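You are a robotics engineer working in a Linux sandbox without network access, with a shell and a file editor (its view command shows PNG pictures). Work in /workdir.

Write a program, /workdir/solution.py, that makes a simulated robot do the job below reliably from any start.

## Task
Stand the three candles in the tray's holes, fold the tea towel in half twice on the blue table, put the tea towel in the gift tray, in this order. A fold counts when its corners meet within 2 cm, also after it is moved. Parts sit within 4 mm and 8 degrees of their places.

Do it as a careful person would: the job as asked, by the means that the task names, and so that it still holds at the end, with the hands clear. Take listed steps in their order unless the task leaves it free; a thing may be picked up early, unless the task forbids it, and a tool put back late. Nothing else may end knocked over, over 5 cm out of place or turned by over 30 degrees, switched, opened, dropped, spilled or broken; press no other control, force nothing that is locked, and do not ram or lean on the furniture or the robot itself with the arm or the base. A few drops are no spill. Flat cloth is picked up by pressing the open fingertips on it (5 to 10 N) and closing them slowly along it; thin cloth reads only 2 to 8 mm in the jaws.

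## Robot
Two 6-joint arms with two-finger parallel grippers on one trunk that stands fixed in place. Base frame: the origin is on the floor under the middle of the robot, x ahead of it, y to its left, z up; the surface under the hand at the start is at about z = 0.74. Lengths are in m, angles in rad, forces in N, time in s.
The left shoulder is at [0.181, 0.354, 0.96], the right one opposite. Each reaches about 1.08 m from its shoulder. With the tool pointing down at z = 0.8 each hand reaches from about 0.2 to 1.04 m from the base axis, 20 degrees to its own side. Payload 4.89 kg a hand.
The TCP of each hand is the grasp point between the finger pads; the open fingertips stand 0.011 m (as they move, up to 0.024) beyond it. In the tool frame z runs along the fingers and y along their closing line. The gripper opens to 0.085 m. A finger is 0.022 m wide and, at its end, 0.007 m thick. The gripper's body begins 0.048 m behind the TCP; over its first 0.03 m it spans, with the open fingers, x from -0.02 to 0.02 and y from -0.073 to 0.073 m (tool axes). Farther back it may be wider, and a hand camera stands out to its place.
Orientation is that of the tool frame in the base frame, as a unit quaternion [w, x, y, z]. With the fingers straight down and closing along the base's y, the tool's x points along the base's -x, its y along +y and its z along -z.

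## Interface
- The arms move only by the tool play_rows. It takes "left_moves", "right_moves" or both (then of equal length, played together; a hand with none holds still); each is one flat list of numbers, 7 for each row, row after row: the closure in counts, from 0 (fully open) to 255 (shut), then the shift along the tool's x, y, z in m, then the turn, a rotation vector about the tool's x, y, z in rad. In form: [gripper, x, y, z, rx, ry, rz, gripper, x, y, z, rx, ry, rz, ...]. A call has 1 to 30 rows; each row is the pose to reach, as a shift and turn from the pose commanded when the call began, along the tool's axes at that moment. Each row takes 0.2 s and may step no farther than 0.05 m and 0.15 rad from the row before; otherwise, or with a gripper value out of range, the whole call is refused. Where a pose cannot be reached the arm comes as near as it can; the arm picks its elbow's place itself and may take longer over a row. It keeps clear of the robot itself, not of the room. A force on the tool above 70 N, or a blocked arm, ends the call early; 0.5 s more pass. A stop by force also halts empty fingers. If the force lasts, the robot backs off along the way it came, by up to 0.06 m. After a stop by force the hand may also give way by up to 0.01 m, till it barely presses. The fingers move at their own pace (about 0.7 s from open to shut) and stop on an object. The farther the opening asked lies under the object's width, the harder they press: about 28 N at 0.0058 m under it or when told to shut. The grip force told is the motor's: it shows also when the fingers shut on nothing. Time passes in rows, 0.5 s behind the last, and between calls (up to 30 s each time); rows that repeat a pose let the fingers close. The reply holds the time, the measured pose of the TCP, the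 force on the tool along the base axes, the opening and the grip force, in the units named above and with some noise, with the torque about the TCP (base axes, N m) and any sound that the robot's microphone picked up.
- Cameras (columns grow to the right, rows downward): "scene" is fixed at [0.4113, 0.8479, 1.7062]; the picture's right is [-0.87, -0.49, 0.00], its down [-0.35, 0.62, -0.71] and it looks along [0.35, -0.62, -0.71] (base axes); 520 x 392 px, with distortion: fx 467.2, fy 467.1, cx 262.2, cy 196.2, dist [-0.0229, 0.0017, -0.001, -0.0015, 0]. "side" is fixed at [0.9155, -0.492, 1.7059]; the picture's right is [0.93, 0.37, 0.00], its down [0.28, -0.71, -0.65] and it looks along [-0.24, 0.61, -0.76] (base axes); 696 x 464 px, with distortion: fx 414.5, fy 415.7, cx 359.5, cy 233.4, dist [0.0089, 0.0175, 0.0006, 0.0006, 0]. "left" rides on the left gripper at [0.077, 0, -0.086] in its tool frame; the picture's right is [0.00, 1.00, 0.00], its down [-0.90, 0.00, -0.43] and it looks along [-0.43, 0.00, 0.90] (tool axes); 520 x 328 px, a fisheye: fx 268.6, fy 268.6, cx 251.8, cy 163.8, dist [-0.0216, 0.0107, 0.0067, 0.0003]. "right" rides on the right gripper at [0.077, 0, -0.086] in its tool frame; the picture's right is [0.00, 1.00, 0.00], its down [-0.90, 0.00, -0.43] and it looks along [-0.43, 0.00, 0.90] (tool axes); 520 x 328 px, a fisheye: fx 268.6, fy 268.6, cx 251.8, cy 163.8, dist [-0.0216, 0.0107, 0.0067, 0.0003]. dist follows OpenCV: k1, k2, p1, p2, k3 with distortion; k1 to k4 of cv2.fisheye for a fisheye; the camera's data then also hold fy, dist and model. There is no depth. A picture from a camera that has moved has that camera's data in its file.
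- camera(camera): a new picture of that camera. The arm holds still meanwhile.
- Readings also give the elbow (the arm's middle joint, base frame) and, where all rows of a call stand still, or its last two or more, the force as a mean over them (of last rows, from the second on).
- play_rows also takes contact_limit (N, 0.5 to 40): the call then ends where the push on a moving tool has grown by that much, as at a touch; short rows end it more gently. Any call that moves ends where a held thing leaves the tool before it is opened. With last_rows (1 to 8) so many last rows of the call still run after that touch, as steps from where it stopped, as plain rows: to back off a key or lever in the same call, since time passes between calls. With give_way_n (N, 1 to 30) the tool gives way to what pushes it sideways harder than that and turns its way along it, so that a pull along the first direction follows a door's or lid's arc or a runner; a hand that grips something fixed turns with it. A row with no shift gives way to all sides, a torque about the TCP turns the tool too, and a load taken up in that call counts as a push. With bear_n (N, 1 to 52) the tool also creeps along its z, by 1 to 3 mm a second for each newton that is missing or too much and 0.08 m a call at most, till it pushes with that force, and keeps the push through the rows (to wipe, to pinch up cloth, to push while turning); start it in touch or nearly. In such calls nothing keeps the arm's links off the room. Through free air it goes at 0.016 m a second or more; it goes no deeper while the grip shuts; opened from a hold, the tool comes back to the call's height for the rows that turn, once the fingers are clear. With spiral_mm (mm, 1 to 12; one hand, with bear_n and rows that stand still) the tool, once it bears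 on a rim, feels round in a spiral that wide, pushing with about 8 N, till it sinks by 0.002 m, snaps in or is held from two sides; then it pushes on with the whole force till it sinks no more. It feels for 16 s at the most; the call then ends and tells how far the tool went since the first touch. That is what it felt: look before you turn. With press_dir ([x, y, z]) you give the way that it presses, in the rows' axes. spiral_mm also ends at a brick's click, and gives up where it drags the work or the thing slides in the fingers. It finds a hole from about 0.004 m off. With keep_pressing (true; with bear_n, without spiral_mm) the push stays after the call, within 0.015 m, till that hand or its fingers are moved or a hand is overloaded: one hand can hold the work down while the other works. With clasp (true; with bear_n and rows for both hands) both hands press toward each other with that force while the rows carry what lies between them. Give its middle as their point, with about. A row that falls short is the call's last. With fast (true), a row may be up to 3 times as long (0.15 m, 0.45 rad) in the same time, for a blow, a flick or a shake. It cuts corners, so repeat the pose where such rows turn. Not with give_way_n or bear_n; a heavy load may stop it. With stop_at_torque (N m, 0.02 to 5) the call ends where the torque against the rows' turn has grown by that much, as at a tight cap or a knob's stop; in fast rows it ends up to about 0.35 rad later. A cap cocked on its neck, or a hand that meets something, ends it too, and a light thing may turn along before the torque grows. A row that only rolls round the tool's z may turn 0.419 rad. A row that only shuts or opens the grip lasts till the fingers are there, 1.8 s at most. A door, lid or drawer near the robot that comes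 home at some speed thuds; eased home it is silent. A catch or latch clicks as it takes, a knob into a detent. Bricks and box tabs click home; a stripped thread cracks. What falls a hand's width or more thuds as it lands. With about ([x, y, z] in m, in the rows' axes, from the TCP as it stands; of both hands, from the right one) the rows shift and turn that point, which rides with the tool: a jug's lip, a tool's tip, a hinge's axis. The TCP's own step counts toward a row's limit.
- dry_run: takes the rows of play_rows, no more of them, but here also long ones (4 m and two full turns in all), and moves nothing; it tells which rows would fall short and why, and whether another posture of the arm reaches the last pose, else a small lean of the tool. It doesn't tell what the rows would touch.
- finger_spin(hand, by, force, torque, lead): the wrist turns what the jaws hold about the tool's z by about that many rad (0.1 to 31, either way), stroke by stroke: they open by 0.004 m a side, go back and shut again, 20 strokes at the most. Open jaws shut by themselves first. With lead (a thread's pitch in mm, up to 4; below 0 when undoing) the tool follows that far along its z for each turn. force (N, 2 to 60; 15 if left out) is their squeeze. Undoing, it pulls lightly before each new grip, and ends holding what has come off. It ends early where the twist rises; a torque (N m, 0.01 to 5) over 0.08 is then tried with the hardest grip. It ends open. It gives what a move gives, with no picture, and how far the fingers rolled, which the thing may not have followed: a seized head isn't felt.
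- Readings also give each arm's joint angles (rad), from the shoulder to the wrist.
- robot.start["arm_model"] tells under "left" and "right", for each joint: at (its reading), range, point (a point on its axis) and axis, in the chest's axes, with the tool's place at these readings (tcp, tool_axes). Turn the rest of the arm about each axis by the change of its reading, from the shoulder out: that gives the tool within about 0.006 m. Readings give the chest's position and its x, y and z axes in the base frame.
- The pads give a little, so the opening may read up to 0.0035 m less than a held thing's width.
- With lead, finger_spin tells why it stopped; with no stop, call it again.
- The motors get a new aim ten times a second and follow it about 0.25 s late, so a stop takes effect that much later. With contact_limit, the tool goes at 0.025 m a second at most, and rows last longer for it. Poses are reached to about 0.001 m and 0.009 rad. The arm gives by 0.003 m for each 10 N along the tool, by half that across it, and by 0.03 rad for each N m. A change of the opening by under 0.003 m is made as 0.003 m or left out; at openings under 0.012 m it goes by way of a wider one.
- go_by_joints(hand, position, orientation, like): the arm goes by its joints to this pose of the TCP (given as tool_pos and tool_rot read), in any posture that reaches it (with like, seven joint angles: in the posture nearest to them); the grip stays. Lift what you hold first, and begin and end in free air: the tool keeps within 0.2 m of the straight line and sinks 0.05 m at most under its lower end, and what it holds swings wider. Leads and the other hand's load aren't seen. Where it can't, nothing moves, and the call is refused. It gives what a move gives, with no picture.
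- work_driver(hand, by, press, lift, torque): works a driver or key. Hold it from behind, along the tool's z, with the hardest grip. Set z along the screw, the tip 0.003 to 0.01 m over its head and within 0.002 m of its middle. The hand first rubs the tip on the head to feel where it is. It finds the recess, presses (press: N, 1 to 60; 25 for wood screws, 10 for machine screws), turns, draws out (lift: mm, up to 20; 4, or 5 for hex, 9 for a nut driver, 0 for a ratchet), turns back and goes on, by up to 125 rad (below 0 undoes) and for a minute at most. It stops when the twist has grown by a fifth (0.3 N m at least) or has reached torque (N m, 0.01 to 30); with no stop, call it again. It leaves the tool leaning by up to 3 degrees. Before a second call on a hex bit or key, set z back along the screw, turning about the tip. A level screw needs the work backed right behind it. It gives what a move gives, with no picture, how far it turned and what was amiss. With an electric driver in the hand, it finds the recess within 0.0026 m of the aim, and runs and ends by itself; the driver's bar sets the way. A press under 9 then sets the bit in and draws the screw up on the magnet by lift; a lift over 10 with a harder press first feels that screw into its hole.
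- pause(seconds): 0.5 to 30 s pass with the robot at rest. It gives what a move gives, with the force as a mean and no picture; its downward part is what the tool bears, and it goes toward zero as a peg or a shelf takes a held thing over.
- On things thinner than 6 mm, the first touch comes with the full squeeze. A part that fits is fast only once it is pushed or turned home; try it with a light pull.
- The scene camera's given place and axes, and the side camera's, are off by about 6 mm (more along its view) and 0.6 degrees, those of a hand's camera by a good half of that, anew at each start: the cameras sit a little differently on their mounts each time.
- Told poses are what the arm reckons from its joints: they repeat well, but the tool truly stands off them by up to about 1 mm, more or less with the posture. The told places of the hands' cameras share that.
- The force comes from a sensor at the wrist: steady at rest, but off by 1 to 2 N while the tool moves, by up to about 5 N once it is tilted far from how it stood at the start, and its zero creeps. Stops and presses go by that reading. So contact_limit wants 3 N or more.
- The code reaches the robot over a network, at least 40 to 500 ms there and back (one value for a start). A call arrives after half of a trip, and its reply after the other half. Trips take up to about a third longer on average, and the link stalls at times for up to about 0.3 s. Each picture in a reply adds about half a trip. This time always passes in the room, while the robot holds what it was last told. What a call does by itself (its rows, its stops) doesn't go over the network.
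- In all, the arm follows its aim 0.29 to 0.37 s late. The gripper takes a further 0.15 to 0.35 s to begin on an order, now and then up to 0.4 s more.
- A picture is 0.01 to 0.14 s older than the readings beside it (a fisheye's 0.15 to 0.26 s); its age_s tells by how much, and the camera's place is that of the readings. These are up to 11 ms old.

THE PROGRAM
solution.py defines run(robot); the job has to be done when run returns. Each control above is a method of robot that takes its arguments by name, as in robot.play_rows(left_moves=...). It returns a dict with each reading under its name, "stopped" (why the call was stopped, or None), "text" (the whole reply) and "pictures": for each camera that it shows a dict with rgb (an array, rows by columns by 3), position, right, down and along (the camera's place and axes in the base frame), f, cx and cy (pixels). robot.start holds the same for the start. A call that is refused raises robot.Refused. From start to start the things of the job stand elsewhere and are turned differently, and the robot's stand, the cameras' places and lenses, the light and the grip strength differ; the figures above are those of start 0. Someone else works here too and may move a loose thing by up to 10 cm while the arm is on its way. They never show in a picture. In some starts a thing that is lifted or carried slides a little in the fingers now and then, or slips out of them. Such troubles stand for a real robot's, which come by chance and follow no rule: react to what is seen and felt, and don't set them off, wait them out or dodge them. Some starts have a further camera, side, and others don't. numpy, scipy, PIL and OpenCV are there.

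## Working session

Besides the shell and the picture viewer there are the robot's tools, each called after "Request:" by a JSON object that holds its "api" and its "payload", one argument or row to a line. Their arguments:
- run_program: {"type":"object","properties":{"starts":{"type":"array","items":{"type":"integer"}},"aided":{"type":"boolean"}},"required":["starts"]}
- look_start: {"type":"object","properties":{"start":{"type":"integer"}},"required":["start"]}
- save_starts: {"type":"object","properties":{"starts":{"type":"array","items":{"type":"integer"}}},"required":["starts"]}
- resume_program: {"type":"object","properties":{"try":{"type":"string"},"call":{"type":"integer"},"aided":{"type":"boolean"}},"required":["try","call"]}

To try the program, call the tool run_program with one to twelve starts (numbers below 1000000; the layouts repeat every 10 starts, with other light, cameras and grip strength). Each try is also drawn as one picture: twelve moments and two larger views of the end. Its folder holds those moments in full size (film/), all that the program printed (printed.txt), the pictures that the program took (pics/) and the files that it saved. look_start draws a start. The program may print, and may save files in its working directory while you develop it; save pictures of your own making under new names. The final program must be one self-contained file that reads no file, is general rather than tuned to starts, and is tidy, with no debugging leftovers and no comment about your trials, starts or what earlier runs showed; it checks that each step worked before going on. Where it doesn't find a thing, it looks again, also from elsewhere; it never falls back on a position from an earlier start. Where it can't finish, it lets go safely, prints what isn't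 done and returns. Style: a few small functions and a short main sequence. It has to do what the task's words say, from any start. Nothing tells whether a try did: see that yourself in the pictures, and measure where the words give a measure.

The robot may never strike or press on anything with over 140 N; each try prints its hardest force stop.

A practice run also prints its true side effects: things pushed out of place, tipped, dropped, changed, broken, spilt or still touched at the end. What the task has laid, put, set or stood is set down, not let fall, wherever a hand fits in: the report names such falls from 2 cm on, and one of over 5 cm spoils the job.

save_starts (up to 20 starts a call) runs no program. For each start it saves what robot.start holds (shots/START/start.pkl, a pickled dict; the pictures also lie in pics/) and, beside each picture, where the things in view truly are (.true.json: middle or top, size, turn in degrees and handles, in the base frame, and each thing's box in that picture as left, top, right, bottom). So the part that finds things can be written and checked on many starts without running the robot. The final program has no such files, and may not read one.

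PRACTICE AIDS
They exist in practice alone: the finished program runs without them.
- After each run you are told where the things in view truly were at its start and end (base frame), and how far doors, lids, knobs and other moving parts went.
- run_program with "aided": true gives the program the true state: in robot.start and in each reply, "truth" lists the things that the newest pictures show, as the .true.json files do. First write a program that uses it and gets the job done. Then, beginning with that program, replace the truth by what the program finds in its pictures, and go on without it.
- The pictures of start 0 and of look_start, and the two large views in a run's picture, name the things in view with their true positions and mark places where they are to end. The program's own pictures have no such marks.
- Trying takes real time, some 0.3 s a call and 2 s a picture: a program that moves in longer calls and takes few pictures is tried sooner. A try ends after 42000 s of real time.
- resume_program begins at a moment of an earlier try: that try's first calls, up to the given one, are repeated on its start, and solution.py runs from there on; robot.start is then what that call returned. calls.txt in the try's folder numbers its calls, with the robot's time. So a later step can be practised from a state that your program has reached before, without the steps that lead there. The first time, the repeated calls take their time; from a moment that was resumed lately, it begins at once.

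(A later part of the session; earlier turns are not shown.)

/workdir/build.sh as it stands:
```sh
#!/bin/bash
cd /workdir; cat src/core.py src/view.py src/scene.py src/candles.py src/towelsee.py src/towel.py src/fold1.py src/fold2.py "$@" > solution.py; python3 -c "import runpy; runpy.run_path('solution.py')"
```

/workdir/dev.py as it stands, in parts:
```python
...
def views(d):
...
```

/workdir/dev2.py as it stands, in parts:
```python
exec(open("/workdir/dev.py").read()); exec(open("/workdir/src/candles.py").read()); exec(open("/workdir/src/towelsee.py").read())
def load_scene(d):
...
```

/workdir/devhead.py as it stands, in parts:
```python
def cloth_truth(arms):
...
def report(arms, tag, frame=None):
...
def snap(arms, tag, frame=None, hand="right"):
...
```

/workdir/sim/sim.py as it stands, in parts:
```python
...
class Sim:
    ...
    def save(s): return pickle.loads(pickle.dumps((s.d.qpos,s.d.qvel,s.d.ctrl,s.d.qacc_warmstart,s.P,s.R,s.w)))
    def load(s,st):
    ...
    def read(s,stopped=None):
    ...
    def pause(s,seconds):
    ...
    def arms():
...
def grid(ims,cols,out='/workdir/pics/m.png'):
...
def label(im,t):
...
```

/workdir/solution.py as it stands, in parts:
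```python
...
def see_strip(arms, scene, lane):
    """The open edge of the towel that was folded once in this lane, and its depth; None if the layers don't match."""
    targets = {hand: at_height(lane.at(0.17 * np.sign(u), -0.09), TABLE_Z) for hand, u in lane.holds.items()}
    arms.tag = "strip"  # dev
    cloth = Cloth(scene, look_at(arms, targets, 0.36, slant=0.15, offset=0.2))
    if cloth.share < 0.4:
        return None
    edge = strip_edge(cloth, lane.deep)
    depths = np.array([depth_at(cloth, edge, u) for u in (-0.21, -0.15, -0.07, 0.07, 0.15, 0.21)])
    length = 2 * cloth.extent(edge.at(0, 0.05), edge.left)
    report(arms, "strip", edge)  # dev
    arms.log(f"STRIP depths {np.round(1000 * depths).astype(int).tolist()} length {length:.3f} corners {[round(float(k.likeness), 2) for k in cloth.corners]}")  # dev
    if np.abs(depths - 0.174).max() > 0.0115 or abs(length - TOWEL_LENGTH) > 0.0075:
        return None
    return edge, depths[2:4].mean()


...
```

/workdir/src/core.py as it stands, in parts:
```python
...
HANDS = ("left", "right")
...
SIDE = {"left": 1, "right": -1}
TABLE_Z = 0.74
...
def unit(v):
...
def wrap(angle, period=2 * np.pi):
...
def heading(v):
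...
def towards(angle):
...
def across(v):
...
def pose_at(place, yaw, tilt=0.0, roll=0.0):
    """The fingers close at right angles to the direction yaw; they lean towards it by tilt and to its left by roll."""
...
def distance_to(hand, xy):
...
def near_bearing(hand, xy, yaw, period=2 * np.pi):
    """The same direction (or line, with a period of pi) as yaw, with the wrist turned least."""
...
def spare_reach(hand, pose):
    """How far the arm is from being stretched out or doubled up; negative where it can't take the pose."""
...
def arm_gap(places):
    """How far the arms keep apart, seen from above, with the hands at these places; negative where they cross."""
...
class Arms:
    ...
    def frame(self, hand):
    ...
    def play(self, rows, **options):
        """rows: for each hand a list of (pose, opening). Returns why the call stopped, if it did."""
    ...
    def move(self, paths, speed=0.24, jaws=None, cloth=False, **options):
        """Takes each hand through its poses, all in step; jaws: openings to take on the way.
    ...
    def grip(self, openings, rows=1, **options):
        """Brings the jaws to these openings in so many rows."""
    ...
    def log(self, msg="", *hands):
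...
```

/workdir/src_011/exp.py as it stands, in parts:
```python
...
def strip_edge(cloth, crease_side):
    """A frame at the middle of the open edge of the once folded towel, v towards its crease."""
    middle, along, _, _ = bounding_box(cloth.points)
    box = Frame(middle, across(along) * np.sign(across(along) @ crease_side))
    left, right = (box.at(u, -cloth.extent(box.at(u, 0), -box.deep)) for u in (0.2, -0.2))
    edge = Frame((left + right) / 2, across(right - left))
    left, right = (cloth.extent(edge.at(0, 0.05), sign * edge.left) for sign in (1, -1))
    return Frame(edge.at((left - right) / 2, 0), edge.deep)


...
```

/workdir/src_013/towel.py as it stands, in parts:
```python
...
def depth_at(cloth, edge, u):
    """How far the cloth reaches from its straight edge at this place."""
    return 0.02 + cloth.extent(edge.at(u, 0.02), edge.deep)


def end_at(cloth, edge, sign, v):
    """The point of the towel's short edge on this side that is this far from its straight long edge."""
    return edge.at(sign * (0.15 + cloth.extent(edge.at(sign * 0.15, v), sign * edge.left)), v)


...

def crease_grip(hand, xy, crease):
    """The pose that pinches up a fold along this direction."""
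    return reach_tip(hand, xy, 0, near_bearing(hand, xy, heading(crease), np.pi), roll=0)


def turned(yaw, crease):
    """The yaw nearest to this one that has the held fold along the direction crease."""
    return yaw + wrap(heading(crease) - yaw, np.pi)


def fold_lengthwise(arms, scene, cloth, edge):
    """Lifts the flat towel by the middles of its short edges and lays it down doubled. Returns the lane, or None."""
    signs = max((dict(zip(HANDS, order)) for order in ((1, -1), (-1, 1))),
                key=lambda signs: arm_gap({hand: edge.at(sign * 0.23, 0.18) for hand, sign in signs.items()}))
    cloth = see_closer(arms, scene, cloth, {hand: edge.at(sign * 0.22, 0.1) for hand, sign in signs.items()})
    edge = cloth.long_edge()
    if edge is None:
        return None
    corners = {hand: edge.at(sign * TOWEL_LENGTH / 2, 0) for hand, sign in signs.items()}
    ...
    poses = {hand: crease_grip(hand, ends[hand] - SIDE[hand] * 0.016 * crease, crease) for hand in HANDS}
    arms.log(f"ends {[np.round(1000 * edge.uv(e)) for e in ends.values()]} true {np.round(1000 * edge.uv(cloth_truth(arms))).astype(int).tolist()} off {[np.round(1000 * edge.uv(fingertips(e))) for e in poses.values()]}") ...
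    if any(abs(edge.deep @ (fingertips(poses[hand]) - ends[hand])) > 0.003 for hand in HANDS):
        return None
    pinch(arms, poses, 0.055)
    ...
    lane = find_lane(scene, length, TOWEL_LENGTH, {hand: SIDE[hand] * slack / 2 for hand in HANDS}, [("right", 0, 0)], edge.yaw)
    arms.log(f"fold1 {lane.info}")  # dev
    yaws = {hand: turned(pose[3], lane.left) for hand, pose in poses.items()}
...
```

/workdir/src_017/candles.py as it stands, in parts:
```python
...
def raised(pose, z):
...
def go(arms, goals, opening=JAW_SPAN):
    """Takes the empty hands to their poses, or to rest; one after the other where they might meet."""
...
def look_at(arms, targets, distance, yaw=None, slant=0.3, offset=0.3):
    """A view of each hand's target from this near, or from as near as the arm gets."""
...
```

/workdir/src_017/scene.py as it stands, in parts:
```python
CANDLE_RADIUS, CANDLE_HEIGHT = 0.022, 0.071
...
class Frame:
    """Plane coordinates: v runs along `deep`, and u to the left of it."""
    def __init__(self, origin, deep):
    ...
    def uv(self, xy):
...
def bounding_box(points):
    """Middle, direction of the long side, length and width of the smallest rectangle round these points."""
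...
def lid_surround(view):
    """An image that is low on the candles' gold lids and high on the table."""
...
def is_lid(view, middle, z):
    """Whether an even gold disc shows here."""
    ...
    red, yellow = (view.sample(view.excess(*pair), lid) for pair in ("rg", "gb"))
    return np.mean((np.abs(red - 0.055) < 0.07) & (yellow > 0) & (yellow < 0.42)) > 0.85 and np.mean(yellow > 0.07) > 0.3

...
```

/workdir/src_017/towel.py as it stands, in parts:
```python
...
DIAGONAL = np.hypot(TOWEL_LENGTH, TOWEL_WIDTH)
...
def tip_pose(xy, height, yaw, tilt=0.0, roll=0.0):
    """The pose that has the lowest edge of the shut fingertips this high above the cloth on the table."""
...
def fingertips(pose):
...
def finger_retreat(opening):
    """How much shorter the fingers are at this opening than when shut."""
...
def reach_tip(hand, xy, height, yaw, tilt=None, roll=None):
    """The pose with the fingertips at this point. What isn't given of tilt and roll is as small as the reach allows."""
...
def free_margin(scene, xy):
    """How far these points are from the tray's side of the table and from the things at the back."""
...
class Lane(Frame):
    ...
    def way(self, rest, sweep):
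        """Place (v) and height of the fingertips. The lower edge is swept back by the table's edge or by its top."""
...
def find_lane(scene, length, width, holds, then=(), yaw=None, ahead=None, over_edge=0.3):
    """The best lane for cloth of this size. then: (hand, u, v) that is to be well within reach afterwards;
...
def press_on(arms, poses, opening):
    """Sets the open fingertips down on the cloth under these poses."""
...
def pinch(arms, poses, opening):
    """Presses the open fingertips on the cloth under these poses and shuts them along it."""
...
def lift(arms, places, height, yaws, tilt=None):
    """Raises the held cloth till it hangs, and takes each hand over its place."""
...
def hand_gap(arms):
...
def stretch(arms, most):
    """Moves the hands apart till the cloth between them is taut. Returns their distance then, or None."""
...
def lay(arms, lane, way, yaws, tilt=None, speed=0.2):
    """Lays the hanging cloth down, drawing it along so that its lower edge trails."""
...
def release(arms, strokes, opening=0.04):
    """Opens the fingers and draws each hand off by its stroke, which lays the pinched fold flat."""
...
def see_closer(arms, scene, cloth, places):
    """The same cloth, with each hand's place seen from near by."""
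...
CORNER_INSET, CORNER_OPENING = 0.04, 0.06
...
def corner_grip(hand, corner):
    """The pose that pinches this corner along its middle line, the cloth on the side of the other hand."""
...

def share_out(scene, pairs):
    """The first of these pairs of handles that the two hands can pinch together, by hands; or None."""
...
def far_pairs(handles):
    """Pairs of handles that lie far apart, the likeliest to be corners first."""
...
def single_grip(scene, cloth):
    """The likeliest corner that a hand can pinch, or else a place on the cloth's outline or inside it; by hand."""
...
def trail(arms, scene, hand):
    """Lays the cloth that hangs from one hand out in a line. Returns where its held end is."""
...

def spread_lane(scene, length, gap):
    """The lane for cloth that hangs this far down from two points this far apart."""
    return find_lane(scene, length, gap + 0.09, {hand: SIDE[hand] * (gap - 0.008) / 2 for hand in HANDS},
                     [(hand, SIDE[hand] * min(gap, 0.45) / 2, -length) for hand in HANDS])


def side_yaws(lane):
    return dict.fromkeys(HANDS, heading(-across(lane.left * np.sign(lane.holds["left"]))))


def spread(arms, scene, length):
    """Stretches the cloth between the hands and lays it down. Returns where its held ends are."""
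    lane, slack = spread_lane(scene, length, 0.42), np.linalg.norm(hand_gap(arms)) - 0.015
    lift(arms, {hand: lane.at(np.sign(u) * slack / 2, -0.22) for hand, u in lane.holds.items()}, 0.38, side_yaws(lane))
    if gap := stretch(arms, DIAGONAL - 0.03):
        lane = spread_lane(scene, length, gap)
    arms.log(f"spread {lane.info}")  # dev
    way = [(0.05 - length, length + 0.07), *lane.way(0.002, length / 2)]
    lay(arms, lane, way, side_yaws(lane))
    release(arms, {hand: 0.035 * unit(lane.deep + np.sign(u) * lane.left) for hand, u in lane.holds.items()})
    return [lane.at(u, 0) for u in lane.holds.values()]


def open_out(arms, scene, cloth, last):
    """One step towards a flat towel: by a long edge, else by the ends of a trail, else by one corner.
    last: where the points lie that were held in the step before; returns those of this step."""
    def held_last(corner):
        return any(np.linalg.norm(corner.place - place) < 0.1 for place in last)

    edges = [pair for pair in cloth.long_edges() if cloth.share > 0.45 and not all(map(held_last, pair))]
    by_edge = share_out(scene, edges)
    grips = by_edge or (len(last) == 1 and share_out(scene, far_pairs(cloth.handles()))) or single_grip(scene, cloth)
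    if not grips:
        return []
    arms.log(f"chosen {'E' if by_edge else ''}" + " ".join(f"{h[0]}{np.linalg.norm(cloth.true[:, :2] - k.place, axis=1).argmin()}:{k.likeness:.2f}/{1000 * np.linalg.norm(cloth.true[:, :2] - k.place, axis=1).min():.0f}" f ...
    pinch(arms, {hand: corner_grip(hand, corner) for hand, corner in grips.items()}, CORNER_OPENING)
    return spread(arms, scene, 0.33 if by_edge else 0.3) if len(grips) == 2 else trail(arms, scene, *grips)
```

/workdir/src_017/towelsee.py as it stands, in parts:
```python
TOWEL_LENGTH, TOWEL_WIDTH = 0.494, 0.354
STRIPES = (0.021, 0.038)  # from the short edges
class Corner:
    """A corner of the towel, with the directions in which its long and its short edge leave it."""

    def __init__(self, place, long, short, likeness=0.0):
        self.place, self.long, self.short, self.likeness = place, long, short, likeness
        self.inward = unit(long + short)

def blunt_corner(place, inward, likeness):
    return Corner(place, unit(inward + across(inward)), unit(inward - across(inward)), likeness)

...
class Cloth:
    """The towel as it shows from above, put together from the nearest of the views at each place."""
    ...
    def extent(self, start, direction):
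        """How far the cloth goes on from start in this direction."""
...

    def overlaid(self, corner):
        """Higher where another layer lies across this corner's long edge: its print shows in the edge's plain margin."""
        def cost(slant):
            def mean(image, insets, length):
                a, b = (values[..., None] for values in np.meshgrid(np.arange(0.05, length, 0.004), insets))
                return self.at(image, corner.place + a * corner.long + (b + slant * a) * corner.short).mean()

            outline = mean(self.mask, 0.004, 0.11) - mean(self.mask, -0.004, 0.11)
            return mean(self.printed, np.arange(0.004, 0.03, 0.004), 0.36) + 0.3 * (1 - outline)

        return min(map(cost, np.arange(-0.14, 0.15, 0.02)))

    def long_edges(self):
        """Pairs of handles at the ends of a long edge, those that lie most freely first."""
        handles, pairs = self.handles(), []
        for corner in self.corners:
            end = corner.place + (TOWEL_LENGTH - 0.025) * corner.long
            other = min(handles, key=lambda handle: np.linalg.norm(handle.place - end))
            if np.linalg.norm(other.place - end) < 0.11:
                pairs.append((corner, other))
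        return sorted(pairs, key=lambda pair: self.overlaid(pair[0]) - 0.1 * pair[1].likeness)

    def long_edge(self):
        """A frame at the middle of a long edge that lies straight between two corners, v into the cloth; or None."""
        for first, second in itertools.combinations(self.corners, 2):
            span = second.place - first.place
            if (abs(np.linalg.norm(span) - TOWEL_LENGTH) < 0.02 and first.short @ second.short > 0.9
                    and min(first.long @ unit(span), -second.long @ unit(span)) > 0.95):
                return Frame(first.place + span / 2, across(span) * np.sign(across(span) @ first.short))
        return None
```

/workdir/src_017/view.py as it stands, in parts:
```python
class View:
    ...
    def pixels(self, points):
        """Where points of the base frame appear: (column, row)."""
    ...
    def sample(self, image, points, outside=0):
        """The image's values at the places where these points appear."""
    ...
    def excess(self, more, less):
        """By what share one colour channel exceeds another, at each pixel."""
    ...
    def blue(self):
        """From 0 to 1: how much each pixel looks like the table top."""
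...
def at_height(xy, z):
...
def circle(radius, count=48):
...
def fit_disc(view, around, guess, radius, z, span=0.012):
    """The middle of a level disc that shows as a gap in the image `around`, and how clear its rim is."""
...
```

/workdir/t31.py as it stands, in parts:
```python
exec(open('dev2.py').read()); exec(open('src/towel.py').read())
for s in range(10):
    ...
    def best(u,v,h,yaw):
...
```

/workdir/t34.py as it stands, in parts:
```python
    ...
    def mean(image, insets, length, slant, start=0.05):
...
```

View /workdir/pics/m.png

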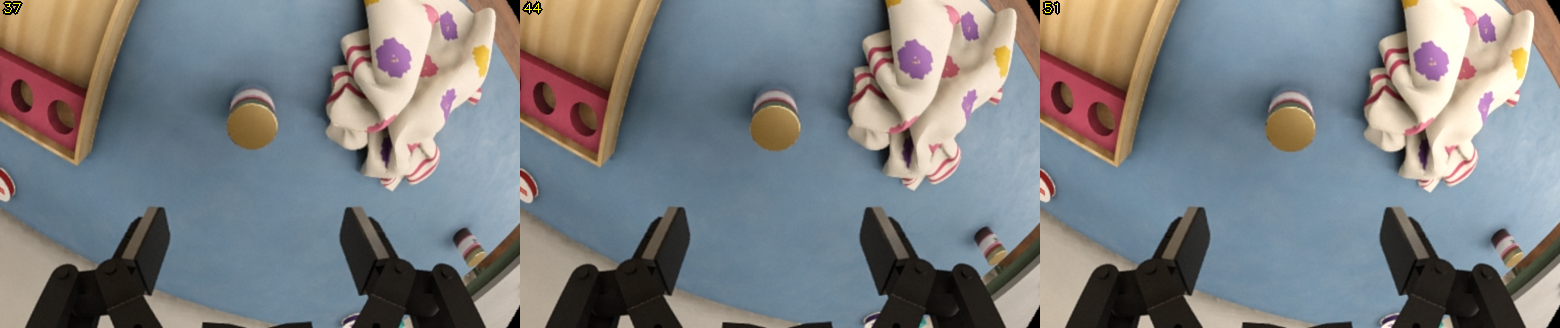

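```bash
cd /workdir; cat > t37.py <<'EOF'
exec(open('dev2.py').read())
import multiprocessing as mp
def one(d):
    out=[]; ims=[]
    for e in views(d):
        v=e['view']
        if e['tag'] or e['widths'][e['hand']]<0.08: continue
        b=(v.blue()>0.5)&(v.clear>0); 
        if b.sum()<5000: continue
        tr,ty=(np.median(v.excess(*p)[b]) for p in ('rg','gb'))
        for x in e['truth'] or []:
            if 'candle' in x['name']:
                c=np.array(x.get('centre',x.get('middle',x.get('top'))))
                if abs(c[2]-0.7755)>0.004 and abs(c[2]-0.811)>0.004: continue
                dist=np.linalg.norm(c[:2]-v.position[:2])
                if dist>0.5: continue
                top=TABLE_Z+CANDLE_HEIGHT; m,cl=fit_disc(v,lid_surround(v),c[:2],CANDLE_RADIUS-0.001,top,0.006)
                lid=at_height(m+np.vstack([circle(0.006), circle(0.012), circle(0.017)]), top)
                if v.sample(v.clear,lid).min()<1 or cl<0.3: continue
                r,y=(v.sample(v.excess(*p),lid) for p in('rg','gb'))
                out.append((tr,ty,np.median(r),np.median(y),r.std(),y.std(),is_lid(v,m,top),dist))
                if 0.2<dist<0.4 and v.position[2]<1.1 and len(ims)<2:
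                    p=v.pixels(at_height(c[:2],0.775)).astype(int); im=np.pad(v.rgb,((40,40),(40,40),(0,0)))[p[1]:p[1]+80,p[0]:p[0]+80]
                    if im.shape[:2]==(80,80): ims.append(label(cv2.resize(im,None,fx=1.5,fy=1.5),d[9:]))
    return out,ims
if __name__=='__main__':
    ds=[os.path.basename(p) for p in sorted(glob.glob('runs/01[0137]_start*')+glob.glob('runs/00[89]_start*'))]
    with mp.Pool(2) as p: R=p.map(one,ds)
    A=np.array(sum((r[0] for r in R),[]),float); np.save('/tmp/lids.npy',A); print(len(A),A[:,6].mean())
    print(np.round(np.percentile(A,[0,1,10,50,90,99,100],axis=0),3)); print(np.round(np.corrcoef(A[:,:4].T),2))
    print(np.round(np.percentile(A[:,2:4]-A[:,:2],[0,1,10,50,90,99,100],axis=0),3))
    grid(sum((r[1] for r in R),[])[:60],15)
EOF
python3 - <<'EOF'
import json,glob
f=sorted(glob.glob('/workdir/shots/3/pics/*.true.json'))[0]
t=json.load(open(f)); t=t if isinstance(t,list) else list(t.values())[0]
print([x for x in t if 'candle' in x['name']])
EOF
time python3 t37.py
```

```text
969 0.9793601651186791
[[-0.157 -0.106 -0.012 -0.007  0.002  0.003  0.     0.008]
 [-0.145 -0.101  0.014  0.096  0.002  0.004  0.     0.049]
 [-0.129 -0.091  0.047  0.171  0.004  0.008  1.     0.068]
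 [-0.108 -0.074  0.07   0.211  0.008  0.019  1.     0.145]
 [-0.092 -0.062  0.098  0.255  0.014  0.032  1.     0.351]
 [-0.083 -0.054  0.12   0.288  0.021  0.053  1.     0.494]
 [-0.072 -0.047  0.123  0.298  0.024  0.07   1.     0.5  ]]
[[1.   0.79 0.69 0.32]
 [0.79 1.   0.55 0.4 ]
 [0.69 0.55 1.   0.86]
 [0.32 0.4  0.86 1.  ]]
[[0.096 0.087]
 [0.132 0.175]
 [0.163 0.252]
 [0.182 0.288]
 [0.198 0.325]
 [0.207 0.352]
 [0.212 0.371]]Traceback (most recent call last):
  File "<stdin>", line 4, in <module>
TypeError: 'float' object is not iterable

real	0m13.813s
user	0m21.856s
sys	0m3.912s
```

View /workdir/pics/m.png

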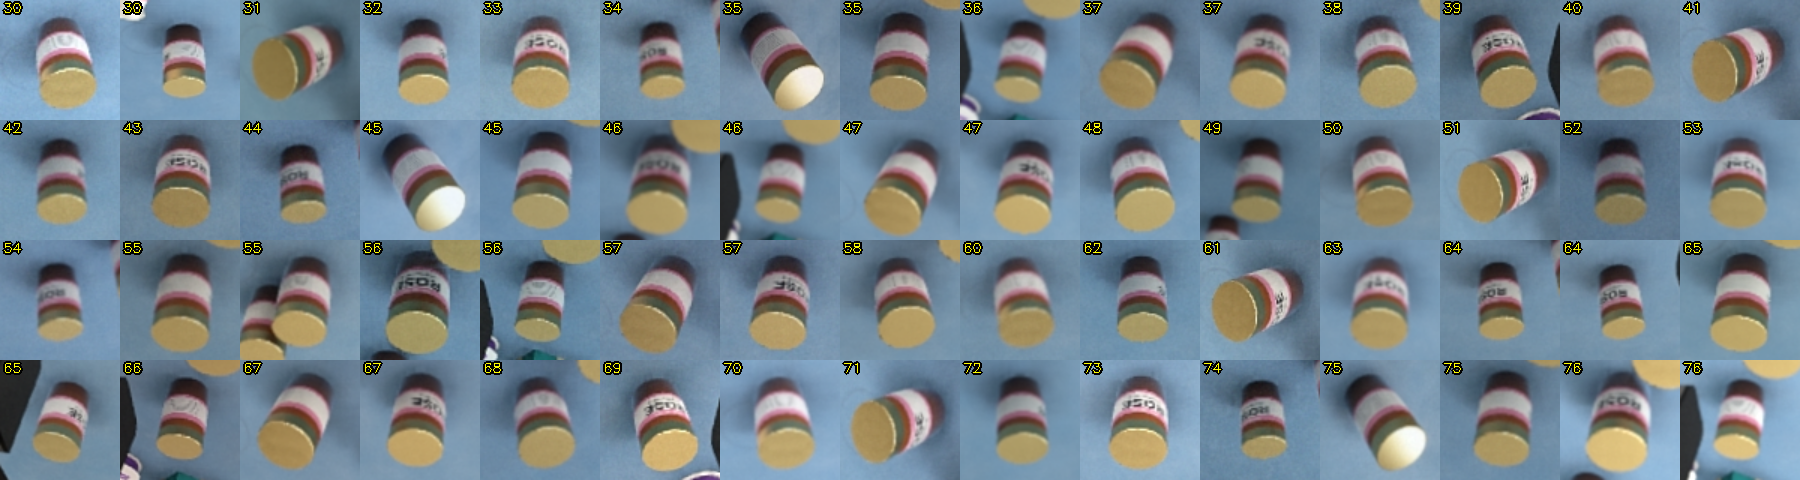

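```bash
cd /workdir; cp -r src src_024; python3 - <<'EOF'
import re
def sub(f,a,b):
    s=open(f).read(); assert a in s,(f,a); open(f,'w').write(s.replace(a,b,1))
sub('src/scene.py','np.abs(red - 0.055) < 0.07','np.abs(red - 0.07) < 0.095')

# --- which layer is on top; handles on a long edge
s=open('src/towelsee.py').read()
a=s.index('    def overlaid(self, corner):'); b=s.index('    def long_edge(self):')
s=s[:a]+'''    def overlaid(self, corner):
        """Higher where another layer lies across this corner's edges: its print shows in the long edge's
        plain margin, and it hides the stripes."""
        def cost(slant):
            def mean(image, insets, length):
                a, b = (values[..., None] for values in np.meshgrid(np.arange(0.05, length, 0.004), insets))
                return self.at(image, corner.place + a * corner.long + (b + slant * a) * corner.short).mean()

            outline = mean(self.mask, 0.004, 0.11) - mean(self.mask, -0.004, 0.11)
            return mean(self.printed, [0.004, 0.008, 0.012], 0.36) + 0.1 * (1 - outline)

        a, b = (values[..., None] for values in np.meshgrid(np.arange(0.005, 0.07, 0.002), np.arange(0.05, 0.3, 0.004)))
        striped = self.at(self.red, corner.place + a * corner.long + b * corner.short).max(axis=1) > 0.5
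        return min(map(cost, np.arange(-0.14, 0.15, 0.02))) - 0.15 * striped.mean()

    def far_end(self, corner, handles):
        """The handle at the other end of this corner's long edge, or None. Where the towel lies open but for that
        end, it is a place on the edge short of the tucked part, so that this can drop open."""
        end = corner.place + (TOWEL_LENGTH - 0.025) * corner.long
        other = min(handles, key=lambda handle: np.linalg.norm(handle.place - end))
        if np.linalg.norm(other.place - end) > 0.11:
            return None
        inside = corner.place + ((other.place - corner.place) @ corner.long - 0.05) * corner.long + 0.06 * corner.short
        inset = self.extent(inside, -corner.short)
        if other.flat or self.share < 0.62 or abs(inset - 0.06) > 0.03:
            return other
        return Corner(inside - inset * corner.short, -corner.long, corner.short, other.likeness)

    def long_edges(self):
        """Pairs of handles at the ends of a long edge, those that lie most freely first."""
        handles = self.handles()
        pairs = [(corner, other) for corner in self.corners if (other := self.far_end(corner, handles))]
        return sorted(pairs, key=lambda pair: self.overlaid(pair[0]) - 0.1 * pair[1].likeness)

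'''+s[b:]
s=s.replace('''    def __init__(self, place, long, short, likeness=0.0):
        self.place, self.long, self.short, self.likeness = place, long, short, likeness
''','''    def __init__(self, place, long, short, likeness, flat=True):
        self.place, self.long, self.short, self.likeness, self.flat = place, long, short, likeness, flat
''').replace('unit(inward - across(inward)), likeness)','unit(inward - across(inward)), likeness, flat=False)')
open('src/towelsee.py','w').write(s)

# --- spreading
s=open('src/towel.py').read()
s=s.replace('''def share_out(scene, pairs):''','''def crease_grip(hand, xy, crease):
    """The pose that pinches up a fold along this direction."""
    return reach_tip(hand, xy, 0, near_bearing(hand, xy, heading(crease), np.pi), roll=0)


def turned(yaw, crease):
    """The yaw nearest to this one that has the held fold along the direction crease."""
    return yaw + wrap(heading(crease) - yaw, np.pi)


def hem_grips(corners):
    """By hand, poses that pinch the flat corners across their long edge: that takes no pleat along with them."""
    places = {hand: corner.place + 0.016 * corner.long + 0.042 * corner.short for hand, corner in corners.items() if corner.flat}
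    poses = {hand: crease_grip(hand, xy, corners[hand].long) for hand, xy in places.items()}
    return {hand: pose for hand, pose in poses.items() if np.linalg.norm(fingertips(pose) - places[hand]) < 0.003}


def share_out(scene, pairs):''')
a=s.index('def spread_lane(')
s=s[:a]+'''def spread_lane(scene, length, gap):
    """The lane for cloth that hangs this far down from two points this far apart."""
    holds = {hand: SIDE[hand] * (gap - 0.008) / 2 for hand in HANDS}
    return find_lane(scene, length, max(gap + 0.03, min(gap + 0.09, 0.5)), holds,
                     [(hand, SIDE[hand] * min(gap, 0.45) / 2, -length) for hand in HANDS])


def spread(arms, scene, length, hems):
    """Stretches the cloth between the hands and lays it down. Returns where its held ends are.
    hems: the hands that hold a fold along the edge; the others hold one across it."""
    def yaws():
        ahead = heading(-across(lane.left * np.sign(lane.holds["left"])))
        return {hand: turned(arms.aim[hand][3], lane.left) if hand in hems else ahead for hand in HANDS}

    lane, slack = spread_lane(scene, length, 0.44), np.linalg.norm(hand_gap(arms)) - 0.015
    lift(arms, {hand: lane.at(np.sign(u) * slack / 2, -0.22) for hand, u in lane.holds.items()}, 0.38, yaws())
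    if gap := stretch(arms, DIAGONAL - 0.03):
        lane = spread_lane(scene, length, gap)
    arms.log(f"spread {lane.info}")  # dev
    lay(arms, lane, [(0.05 - length, length + 0.07), *lane.way(0.002, length / 2)], yaws())
    release(arms, {hand: 0.035 * unit(lane.deep + np.sign(u) * lane.left) for hand, u in lane.holds.items()})
    return [lane.at(u, 0) for u in lane.holds.values()]


def open_out(arms, scene, cloth, history):
    """One step towards a flat towel: by a long edge, else by the ends of a trail, else by one corner.
    history: for each step before, where the points were laid that it held; returns those of this step."""
    def held_last(corner):
        return any(np.linalg.norm(corner.place - place) < 0.1 for place in history[-1])

    stalled = sum(len(held) == 2 for held in history[-5:]) == 5
    edges = [pair for pair in cloth.long_edges() if cloth.share > 0.45 and not stalled and not all(map(held_last, pair))]
    by_edge = share_out(scene, edges)
    by_ends = len(history[-1]) == 1 and share_out(scene, far_pairs(cloth.handles()))
    grips = by_edge or by_ends or single_grip(scene, cloth)
    if not grips:
        return []
    hems = hem_grips(by_edge or {})
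    arms.log(f"chosen {'E' if by_edge else ''}" + " ".join(f"{h[0].upper() if h in hems else h[0]}{np.linalg.norm(cloth.true[:, :2] - k.place, axis=1).argmin()}:{k.likeness:.2f}/{1000 * np.linalg.norm(cloth.true[:, :2] - k.place, axis=1).min():.0f}" for h, k in grips.items()))  # dev
    pinch(arms, {hand: hems[hand] if hand in hems else corner_grip(hand, corner) for hand, corner in grips.items()}, CORNER_OPENING)
    return spread(arms, scene, 0.325 if by_edge else 0.3, hems) if len(grips) == 2 else trail(arms, scene, *grips)
'''
open('src/towel.py','w').write(s)
EOF
cat > src/fold1.py <<'EOF'


def depth_at(cloth, edge, u):
    """How far the cloth reaches from its straight edge at this place."""
    return 0.02 + cloth.extent(edge.at(u, 0.02), edge.deep)


def end_at(cloth, edge, sign, v):
    """The point of the towel's short edge on this side that is this far from its straight long edge."""
    return edge.at(sign * (0.15 + cloth.extent(edge.at(sign * 0.15, v), sign * edge.left)), v)


def flat_edge(cloth):
    """The straight long edge of the towel if it lies flat, with its stripes in view, but for the opposite hem."""
    edge = cloth.long_edge()
    if edge is None or depth_at(cloth, edge, 0) < 0.255:
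        return None
    insets = np.arange(0.004, 0.058, 0.002)
    for sign, v in itertools.product((1, -1), (0.06, 0.12, 0.16, 0.2, 0.24)):
        end = end_at(cloth, edge, sign, v)
        red = cloth.at(cloth.red, end - sign * np.outer(insets, edge.left))
        if (abs(sign * edge.uv(end)[0] - TOWEL_LENGTH / 2) > 0.035 or red.sum() < 4
                or abs(red @ insets / red.sum() - np.mean(STRIPES) - 0.002) > 0.008):
            return None
    return edge


def middle_grips(arms, scene, cloth):
    """By hand, the poses that pinch the middles of the short edges; None unless the towel lies flat and within reach."""
    if not (edge := flat_edge(cloth)):
        return None
    signs = max((dict(zip(HANDS, order)) for order in ((1, -1), (-1, 1))),
                key=lambda signs: arm_gap({hand: edge.at(sign * 0.23, 0.18) for hand, sign in signs.items()}))
    arms.tag = "flat"  # dev
    cloth = see_closer(arms, scene, cloth, {hand: edge.at(sign * 0.22, 0.1) for hand, sign in signs.items()})
    closer = cloth.long_edge()
    if closer and closer.deep @ edge.deep > 0.99:
        edge = closer
    corners = {hand: edge.at(sign * TOWEL_LENGTH / 2, 0) for hand, sign in signs.items()}
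    ends = {hand: corner + TOWEL_WIDTH / 2 * unit(end_at(cloth, edge, signs[hand], TOWEL_WIDTH / 2) - corner)
            for hand, corner in corners.items()}
    crease = unit(ends["left"] - ends["right"])
    poses = {hand: crease_grip(hand, ends[hand] - SIDE[hand] * 0.016 * crease, crease) for hand in HANDS}
    arms.log(f"FLAT {bool(closer)} ends {[np.round(1000 * edge.uv(e)) for e in ends.values()]} true {np.round(1000 * edge.uv(cloth_truth(arms))).astype(int).tolist()} off {[np.round(1000 * edge.uv(fingertips(e))) for e in poses.values()]}")  # dev
    return poses if all(abs(edge.deep @ (fingertips(poses[hand]) - ends[hand])) < 0.003 for hand in HANDS) else None


def fold_lengthwise(arms, scene, poses):
    """Lifts the flat towel by the middles of its short edges and lays it down doubled. Returns the lane."""
    pinch(arms, poses, 0.055)
    length, slack = TOWEL_WIDTH / 2 - 0.005, np.linalg.norm(hand_gap(arms)) - 0.006
    lane = find_lane(scene, length, TOWEL_LENGTH, {hand: SIDE[hand] * slack / 2 for hand in HANDS},
                     [("right", 0, -0.07)], heading(across(hand_gap(arms))))
    arms.log(f"fold1 {lane.info}")  # dev
    yaws = {hand: turned(pose[3], lane.left) for hand, pose in poses.items()}
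    lift(arms, {hand: lane.at(u, 0.03 - length) for hand, u in lane.holds.items()}, length + 0.05, yaws)
    gap = stretch(arms, TOWEL_LENGTH + 0.01) or slack
    lane.holds = {hand: np.sign(u) * (gap - 0.005) / 2 for hand, u in lane.holds.items()}
    arms.robot.pause(seconds=1)
    lay(arms, lane, lane.way(0.003, length / 2), yaws)
    release(arms, dict.fromkeys(HANDS, 0.005 * lane.deep))
    return lane


def strip_edge(cloth, crease_side):
    """A frame at the middle of the open edge of the once folded towel, v towards its crease."""
    middle, along, _, _ = bounding_box(cloth.points)
    box = Frame(middle, across(along) * np.sign(across(along) @ crease_side))
    left, right = (box.at(u, -cloth.extent(box.at(u, 0), -box.deep)) for u in (0.2, -0.2))
    edge = Frame((left + right) / 2, across(right - left))
    left, right = (cloth.extent(edge.at(0, 0.05), sign * edge.left) for sign in (1, -1))
    return Frame(edge.at((left - right) / 2, 0), edge.deep)


def see_strip(arms, scene, lane):
    """The open edge of the towel that was folded once in this lane, and its depth; None if the layers don't match."""
    targets = {hand: at_height(lane.at(0.17 * np.sign(u), -0.09), TABLE_Z) for hand, u in lane.holds.items()}
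    arms.tag = "strip"  # dev
    cloth = Cloth(scene, look_at(arms, targets, 0.36, slant=0.15, offset=0.2))
    if cloth.share < 0.4:
        return None
    edge = strip_edge(cloth, lane.deep)
    depths = np.array([depth_at(cloth, edge, u) for u in (-0.21, -0.15, -0.07, 0.07, 0.15, 0.21)])
    length = 2 * cloth.extent(edge.at(0, 0.05), edge.left)
    report(arms, "strip", edge)  # dev
    arms.log(f"STRIP depths {np.round(1000 * depths).astype(int).tolist()} length {length:.3f} corners {[round(float(k.likeness), 2) for k in cloth.corners]}")  # dev
    if depths.max() > 0.1855 or depths.min() < 0.163 or depths[[0, -1]].min() < 0.169 or not 0.488 < length < 0.505:
        return None
    return edge, depths[2:4].mean()
EOF
cat > src/fold2.py <<'EOF'


PACKET_LENGTH, PACKET_WIDTH = TOWEL_LENGTH / 2, TOWEL_WIDTH / 2
OVERHANG, CORNER_SIDE = 0.032, 0.055  # how far the packet juts out to be taken, and how far from its middle it is held

# Ways of the right hand's fingertips: v, height, lean towards v, and the share of the hand's offset to the side.
FOLD_WAY = [(0.05, 0.28, -0.6, 0), (-0.06, 0.29, -1.1, 0), (-0.06, 0.028, -1.1, 0), (0.1, 0.028, -1.1, 0),
            (0.205, 0.028, -0.55, 0), (0.255, 0.008, -0.3, 0)]
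TAKE_WAY = [(-0.06, 0.13, 0.4, 1), (-0.07, -0.001, 0.9, 1), (-0.004, -0.001, 0.9, 1)]


def leaning(frame, u, v, height, lean):
    """The right hand's shut fingertips at this place, closing along v and pointing along it as the arm allows."""
    leans = sorted(np.arange(-22, 23) / 20, key=lambda other: abs(other - lean))
    poses = [tip_pose(frame.at(u, v), height, frame.yaw - np.pi / 2, 0, other) for other in leans]
    return next((pose for pose in poses if spare_reach("right", pose) > 0.01), poses[0])


def follow(arms, frame, way, offset=0.0, speed=0.15):
    arms.move({"right": [leaning(frame, share * offset, v, height, lean) for v, height, lean, share in way]}, speed, cloth=True)


def find_brink(scene):
    """A frame on the table's near edge, at the free place where the right hand leans best."""
    def cost(brink):
        return sum(abs(leaning(brink, 0, v, height, lean)[5] - lean) for v, height, lean, _ in FOLD_WAY + 4 * TAKE_WAY[1:])

    brinks = [Frame(scene.table.at(u, 0.01), scene.table.deep) for u in np.arange(-0.4, 0.41, 0.02)]
    return min(brinks, key=lambda brink: cost(brink) + 0.1 * distance_to("right", brink.origin)
               - 100 * min(free_margin(scene, brink.grid((-0.1, 0.11), (0, 0.31), 0.1)).min(), 0))


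def raise_ridge(arms, xy, direction):
    """Pinches the first crease at xy and lets go: a ridge of both layers stays standing in this direction."""
    pose = crease_grip("right", xy, direction)
    pinch(arms, {"right": pose}, 0.055)
    arms.move({"right": [raised(pose, pose[2] + 0.008)] * 2}, cloth=True)
    arms.grip({"right": 0.04})
    arms.move({"right": [raised(pose, pose[2] + 0.045)]})


def clasp(arms, pose, opening=0.04):
    """Shuts the fingers on a ridge that stands under this pose, without touching the cloth beside it."""
    def at(width):
        return raised(pose, pose[2] - finger_retreat(width))

    arms.move({"right": [raised(pose, arms.aim["right"][2]), at(opening)]}, jaws={"right": opening})
    arms.play({"right": [(at(share * opening), max(share - 0.3, 0) * opening) for share in (1, 0.65, 0.3, 0, 0)]})
    arms.log(f"clasped {opening}", "right")  # dev


def fold_across(arms, edge, depth, brink):
    """Lifts the strip by a ridge across its middle and draws it over the brink, which lays it down doubled.
    Returns on which side its corners then lie (1: left, -1: right), or None if the fingers missed the ridge."""
    raise_ridge(arms, edge.at(0, depth - 0.018), edge.deep)
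    pose = reach_tip("right", edge.at(0, depth / 2 + 0.003), 0.006, arms.aim["right"][3], roll=0)
    clasp(arms, pose)
    snap(arms, "clasp", edge)  # dev
    if arms.width("right") < 0.0015:
        release(arms, {"right": (0, 0)})
        return None
    lift(arms, {"right": brink.at(0, 0.06)}, 0.28, {"right": brink.yaw - np.pi / 2})
    follow(arms, brink, FOLD_WAY, speed=0.2)
    release(arms, {"right": 0.004 * brink.deep}, 0.03)
    return np.sign(towards(pose[3]) @ edge.deep)


def see_packet(arms, scene, frame, v):
    """The towel as it shows from straight above this place."""
    return Cloth(scene, look_at(arms, {"right": at_height(frame.at(0, v), TABLE_Z)}, 0.36, frame.yaw, 0.0, 0.2))


def packet_tail(cloth, ahead):
    """A frame at the middle of the twice folded towel's end, v into the cloth and roughly along `ahead`."""
    middle, along, _, _ = bounding_box(cloth.points)
    box = Frame(middle, along * np.sign(along @ ahead))
    return Frame(box.at(0, -cloth.extent(middle, -box.deep)), box.deep)


def packet_misfit(cloth):
    """Roughly how far the layers of the twice folded towel are out of line, from the size of its outline."""
    if not 0.2 < cloth.share < 0.34:
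        return np.inf
    _, _, length, width = bounding_box(cloth.points)
    cloth.dev = f"box {1000 * length:.0f} x {1000 * width:.0f} fill {len(cloth.points) * cloth.STEP ** 2 / length / width:.3f}"  # dev
    return 2 * np.hypot(max(length - PACKET_LENGTH - 0.004, 0), max(width - PACKET_WIDTH - 0.002, 0))


def true_brink(view, brink):
    """This frame, moved to where the table's edge shows in a view from above."""
    blue = view.sample(view.blue(), at_height(brink.grid((-0.12, 0.13), (-0.0145, 0.015), 0.001), TABLE_Z)) > 0.5
    return Frame(brink.at(0, 0.015 - 0.001 * np.median(blue.sum(axis=0))), brink.deep)


def slide_to_brink(arms, tail, brink):
    """Draws the packet along the table with the open fingertips till its open end juts out over the edge."""
    yaw = brink.yaw - np.pi / 2
    press_on(arms, {"right": tip_pose(tail.at(0, 0.135), 0.004 - finger_retreat(0.08), yaw + wrap(tail.yaw - brink.yaw))}, 0.08)
    end = pose_at((*brink.at(0, 0.135 - OVERHANG), arms.aim["right"][2]), yaw)
    arms.move({"right": [np.r_[arms.aim["right"][:3], end[3:]], end, end]}, 0.1)
    arms.move({"right": [raised(end, end[2] + 0.07)]})


def take_packet(arms, brink, offset):
    """Shuts the fingers on the jutting end, next to the corners. Returns whether just the four layers are between them."""
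    v, height, lean, _ = TAKE_WAY[0]
    go(arms, {"right": leaning(brink, offset, v, height, lean)})
    follow(arms, brink, TAKE_WAY[1:], offset, 0.2)
    arms.grip({"right": 0}, 5)
    arms.log(f"TAKEN {offset:.3f}", "right")  # dev
    return 0.003 < arms.width("right") < 0.005
EOF
cat > t38.py <<'EOF'
exec(open('dev2.py').read())
for f in ('towel','fold1','fold2'): exec(open(f'src/{f}.py').read())
E2=[(-0.11,0.31,0.9),(-0.055,0.25,0.9),(-0.10,0.215,0.9),(-0.16,0.165,0.9),(-0.26,0.06,0.7),(-0.287,0.02,0.45),(-0.305,0.1,0.3)]
E3=[(-0.14,0.31,0),(-0.05,0.26,0),(-0.08,0.215,0),(-0.135,0.185,0),(-0.195,0.13,0.1),(-0.26,0.055,0.3),(-0.287,0.02,0.45)]
E1=[(-0.41,0.31,0.5),(-0.41,0.225,0.5),(-0.3,0.19,0.3),(-0.2,0.11,0.1),(-0.12,0.04,0),(-0.095,0.017,-0.1)]
PE=[(0,0.03,0.9),(0.08,0.16,0.4),(0.12,0.26,0),(0.0,0.3,-0.6)]
for k in range(100,110):
    sc=load_scene(f'017_start{k}'); b=find_brink(sc)
    f=lambda fr,w,u=0:' '.join(f"{p[5]:.2f}"+('!' if spare_reach('right',p)<=0.01 else '') for p in (leaning(fr,u,*x[:3]) for x in w))
    print(k,'u',np.round(sc.table.uv(b.origin)[0],2),'F',f(b,FOLD_WAY),'|T',f(b,TAKE_WAY,.055),'/',f(b,TAKE_WAY,-.055),'|P',f(b,PE),'\n    E1',f(sc.tray,E1,.03),'|E2',f(sc.tray,E2,.04),'|E3',f(sc.tray,E3,.04))
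    l=find_lane(sc,0.172,0.494,{h:SIDE[h]*0.228 for h in HANDS},[("right",0,-0.07)],sc.table.yaw); e=Frame(l.at(0,-0.18),l.deep)
    p=crease_grip('right',e.at(0,0.156),e.deep); print('    fold1',l.info,'ridge tilt',round(p[4],2),'off',np.round(np.linalg.norm(fingertips(p)-e.at(0,0.156)),3),'| spread',spread_lane(sc,0.325,0.468).info)
EOF
python3 t38.py
```

```text
100 u 0.3 F -0.60! -1.10! -1.10! -1.10! -0.55! -0.30! |T 0.40! 0.90! 0.90! / 0.45 0.90 0.90 |P 0.90! 0.40! 0.00! -0.60! 
    E1 0.50 0.50 0.30 0.10 0.00 -0.10 |E2 0.90 0.90 0.90 0.90 0.70 0.45 0.30 |E3 0.05 0.25 0.10 0.00 0.10 0.30 0.45
    fold1 [0.08 0.22] 0 room 0.026 reach -0.000 apart 0.23 edge True ridge tilt 0.45 off 0.0 | spread [0.08 0.36] 0 room 0.023 reach 0.026 apart 0.24 edge True
101 u -0.08 F -0.60 -1.10 -1.10 -1.10 -0.55 -0.30 |T 0.40 0.90 0.90 / 0.05 0.00 0.25 |P 0.90 0.40 0.00 -0.60 
    E1 -0.25 -0.25 0.20 0.10 0.00 -0.10 |E2 0.90 0.90 0.90 0.80 0.35 0.25 0.15 |E3 0.00 0.00 0.00 0.00 0.10 0.30 0.25
    fold1 [0.14 0.2 ] 0 room 0.016 reach 0.002 apart 0.23 edge True ridge tilt 0.0 off 0.0 | spread [0.3  0.42] 67 room 0.032 reach -0.007 apart -0.01 edge False
102 u -0.08 F -0.60 -1.10 -1.10 -0.75 -0.40 -0.20 |T 0.40 0.90 0.90 / 0.40 0.90 0.90 |P 0.90 0.40 0.00 -0.60 
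    E1 0.50 0.50 0.30 0.10 0.00 -0.10 |E2 0.90 0.90 0.90 0.90 0.70 0.45 0.30 |E3 0.00 0.00 0.00 0.00 0.10 0.30 0.45
    fold1 [0.11 0.22] 0 room 0.036 reach 0.114 apart 0.25 edge True ridge tilt 0.0 off 0.0 | spread [0.09 0.38] 0 room 0.026 reach 0.098 apart 0.26 edge True
103 u 0.38 F -0.60! -1.10! -1.10! -1.10! -0.55! -0.30! |T 0.40! 0.90! 0.90! / 0.45 0.90 0.90 |P 0.90! 0.40! 0.00! -0.60! 
    E1 0.50 0.50 0.30 0.10 0.00 -0.10 |E2 0.90 0.90 0.90 0.90 0.70 0.45 0.30 |E3 0.00 0.05 0.00 0.00 0.10 0.30 0.45
    fold1 [0.09 0.22] 0 room 0.028 reach 0.066 apart 0.24 edge True ridge tilt 0.1 off 0.0 | spread [0.09 0.36] 0 room 0.023 reach 0.089 apart 0.24 edge True
104 u -0.08 F -0.35 -0.75 -1.05 -0.40 -0.05 0.10 |T 0.40 0.90 0.90 / 0.40 0.90 0.90 |P 0.90 0.40 0.00 -0.45 
    E1 0.50 0.50 0.30 0.10 0.00 0.00 |E2 0.90 0.90 0.90 0.90 0.70 0.45 0.30 |E3 0.10 0.35 0.20 0.00 0.10 0.30 0.45
    fold1 [0.09 0.22] 0 room 0.027 reach 0.050 apart 0.26 edge True ridge tilt 0.15 off 0.0 | spread [0.09 0.36] 0 room 0.023 reach 0.027 apart 0.26 edge True
105 u -0.08 F -0.60 -1.10 -1.10 -0.80 -0.40 -0.25 |T 0.40 0.90 0.90 / 0.40 0.90 0.90 |P 0.90 0.40 0.00 -0.60 
    E1 0.50 0.50 0.30 0.10 0.00 -0.10 |E2 0.90 0.90 0.90 0.90 0.70 0.45 0.30 |E3 0.00 0.00 0.00 0.00 0.10 0.30 0.45
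    fold1 [0.11 0.22] 0 room 0.036 reach 0.118 apart 0.25 edge True ridge tilt 0.0 off 0.0 | spread [0.11 0.38] 0 room 0.043 reach 0.097 apart 0.26 edge True
106 u -0.08 F -0.60 -1.10 -1.10 -0.90 -0.50 -0.30 |T 0.40 0.90 0.90 / 0.40 0.90 0.90 |P 0.90 0.40 0.00 -0.60 
    E1 0.50 0.50 0.30 0.10 0.00 -0.10 |E2 0.90 0.90 0.90 0.90 0.70 0.45 0.30 |E3 0.00 0.00 0.00 0.00 0.10 0.30 0.45
    fold1 [0.11 0.22] 0 room 0.036 reach 0.175 apart 0.26 edge True ridge tilt 0.0 off 0.0 | spread [0.15 0.38] 0 room 0.043 reach 0.114 apart 0.26 edge True
107 u -0.06 F -0.55 -1.10 -1.10 -0.65 -0.25 -0.10 |T 0.40 0.90 0.90 / 0.40 0.90 0.90 |P 0.90 0.40 0.00 -0.60 
    E1 0.50 0.50 0.30 0.10 0.00 -0.10 |E2 0.90 0.90 0.90 0.90 0.70 0.45 0.30 |E3 0.00 0.15 0.00 0.00 0.10 0.30 0.45
    fold1 [0.1  0.22] 0 room 0.030 reach 0.116 apart 0.26 edge True ridge tilt 0.0 off 0.0 | spread [0.1  0.36] 0 room 0.023 reach 0.087 apart 0.26 edge True
108 u 0.36 F -0.60! -1.10! -1.10! -1.10! -0.55! -0.30! |T 0.40! 0.90! 0.90! / 0.40 0.90 0.90 |P 0.90! 0.40! 0.00! -0.60! 
    E1 0.50 0.50 0.30 0.10 0.00 -0.10 |E2 0.90 0.90 0.90 0.90 0.70 0.45 0.30 |E3 0.00 0.20 0.05 0.00 0.10 0.30 0.45
    fold1 [0.09 0.22] 0 room 0.024 reach 0.032 apart 0.25 edge True ridge tilt 0.25 off 0.0 | spread [0.09 0.36] 0 room 0.021 reach 0.045 apart 0.25 edge True
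109 u 0.38 F -0.60! -1.10! -1.10! -1.10! -0.55! -0.30! |T 0.40! 0.90! 0.90! / 0.45 0.90 0.90 |P 0.90! 0.40! 0.00! -0.60! 
    E1 0.50 0.50 0.30 0.10 0.00 -0.10 |E2 0.90 0.90 0.90 0.90 0.70 0.45 0.30 |E3 0.00 0.05 0.00 0.00 0.10 0.30 0.45
    fold1 [0.09 0.22] 0 room 0.025 reach 0.068 apart 0.24 edge True ridge tilt 0.1 off 0.0 | spread [0.09 0.36] 0 room 0.022 reach 0.090 apart 0.25 edge True
```

```bash
cd /workdir; python3 - <<'EOF'
s=open('src/fold2.py').read()
s=s.replace('''    def cost(brink):
        return sum(abs(leaning(brink, 0, v, height, lean)[5] - lean) for v, height, lean, _ in FOLD_WAY + 4 * TAKE_WAY[1:])
''','''    def cost(brink):
        poses = [(leaning(brink, -share * CORNER_SIDE, v, height, lean), lean) for v, height, lean, share in FOLD_WAY + TAKE_WAY]
        return sum(abs(pose[5] - lean) + 3 * (spare_reach("right", pose) < 0.01) for pose, lean in poses)
''')
s=s.replace('''FOLD_WAY = [(0.05, 0.28, -0.6, 0), (-0.06, 0.29, -1.1, 0), (-0.06, 0.028, -1.1, 0), (0.1, 0.028, -1.1, 0),
            (0.205, 0.028, -0.55, 0), (0.255, 0.008, -0.3, 0)]''','''FOLD_WAY = [(0.05, 0.28, -0.6, 0), (-0.06, 0.29, -1.1, 0), (-0.06, 0.028, -1.1, 0), (0.02, 0.028, -1.1, 0),
            (0.1, 0.028, -1.1, 0), (0.205, 0.028, -0.55, 0), (0.255, 0.008, -0.3, 0)]''')
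s=s.replace("np.arange(-0.4, 0.41, 0.02)]","np.arange(-0.4, 0.41, 0.025)]")
open('src/fold2.py','w').write(s)
EOF
sed -i 's/^for k in range(100,110):/import time\nfor k in (100,101,103,104,108):/; s/b=find_brink(sc)/t0=time.time(); b=find_brink(sc); print(round(time.time()-t0,2))/' t38.py; python3 t38.py | grep -v -E 'fold1|E1'
```

```text
0.6
100 u -0.07 F -0.20 -0.55 -0.90 -0.60 -0.30 0.05 0.25 |T 0.40 0.90 0.90 / 0.40 0.90 0.90 |P 0.90 0.40 0.00 -0.30 
0.37
101 u -0.02 F -0.60 -1.10 -1.10 -1.10 -1.10 -0.55 -0.30 |T 0.40 0.90 0.90 / 0.40 0.90 0.90 |P 0.90 0.40 0.00 -0.60 
0.5
103 u -0.07 F -0.50 -1.00 -1.10 -0.90 -0.60 -0.25 -0.05 |T 0.40 0.90 0.90 / 0.40 0.90 0.90 |P 0.90 0.40 0.00 -0.60 
0.51
104 u -0.07 F -0.30 -0.75 -1.05 -0.70 -0.40 -0.05 0.15 |T 0.40 0.90 0.90 / 0.40 0.90 0.90 |P 0.90 0.40 0.00 -0.45 
0.52
108 u -0.07 F -0.35 -0.75 -1.05 -0.75 -0.45 -0.05 0.10 |T 0.40 0.90 0.90 / 0.40 0.90 0.90 |P 0.90 0.40 0.00 -0.45 
```

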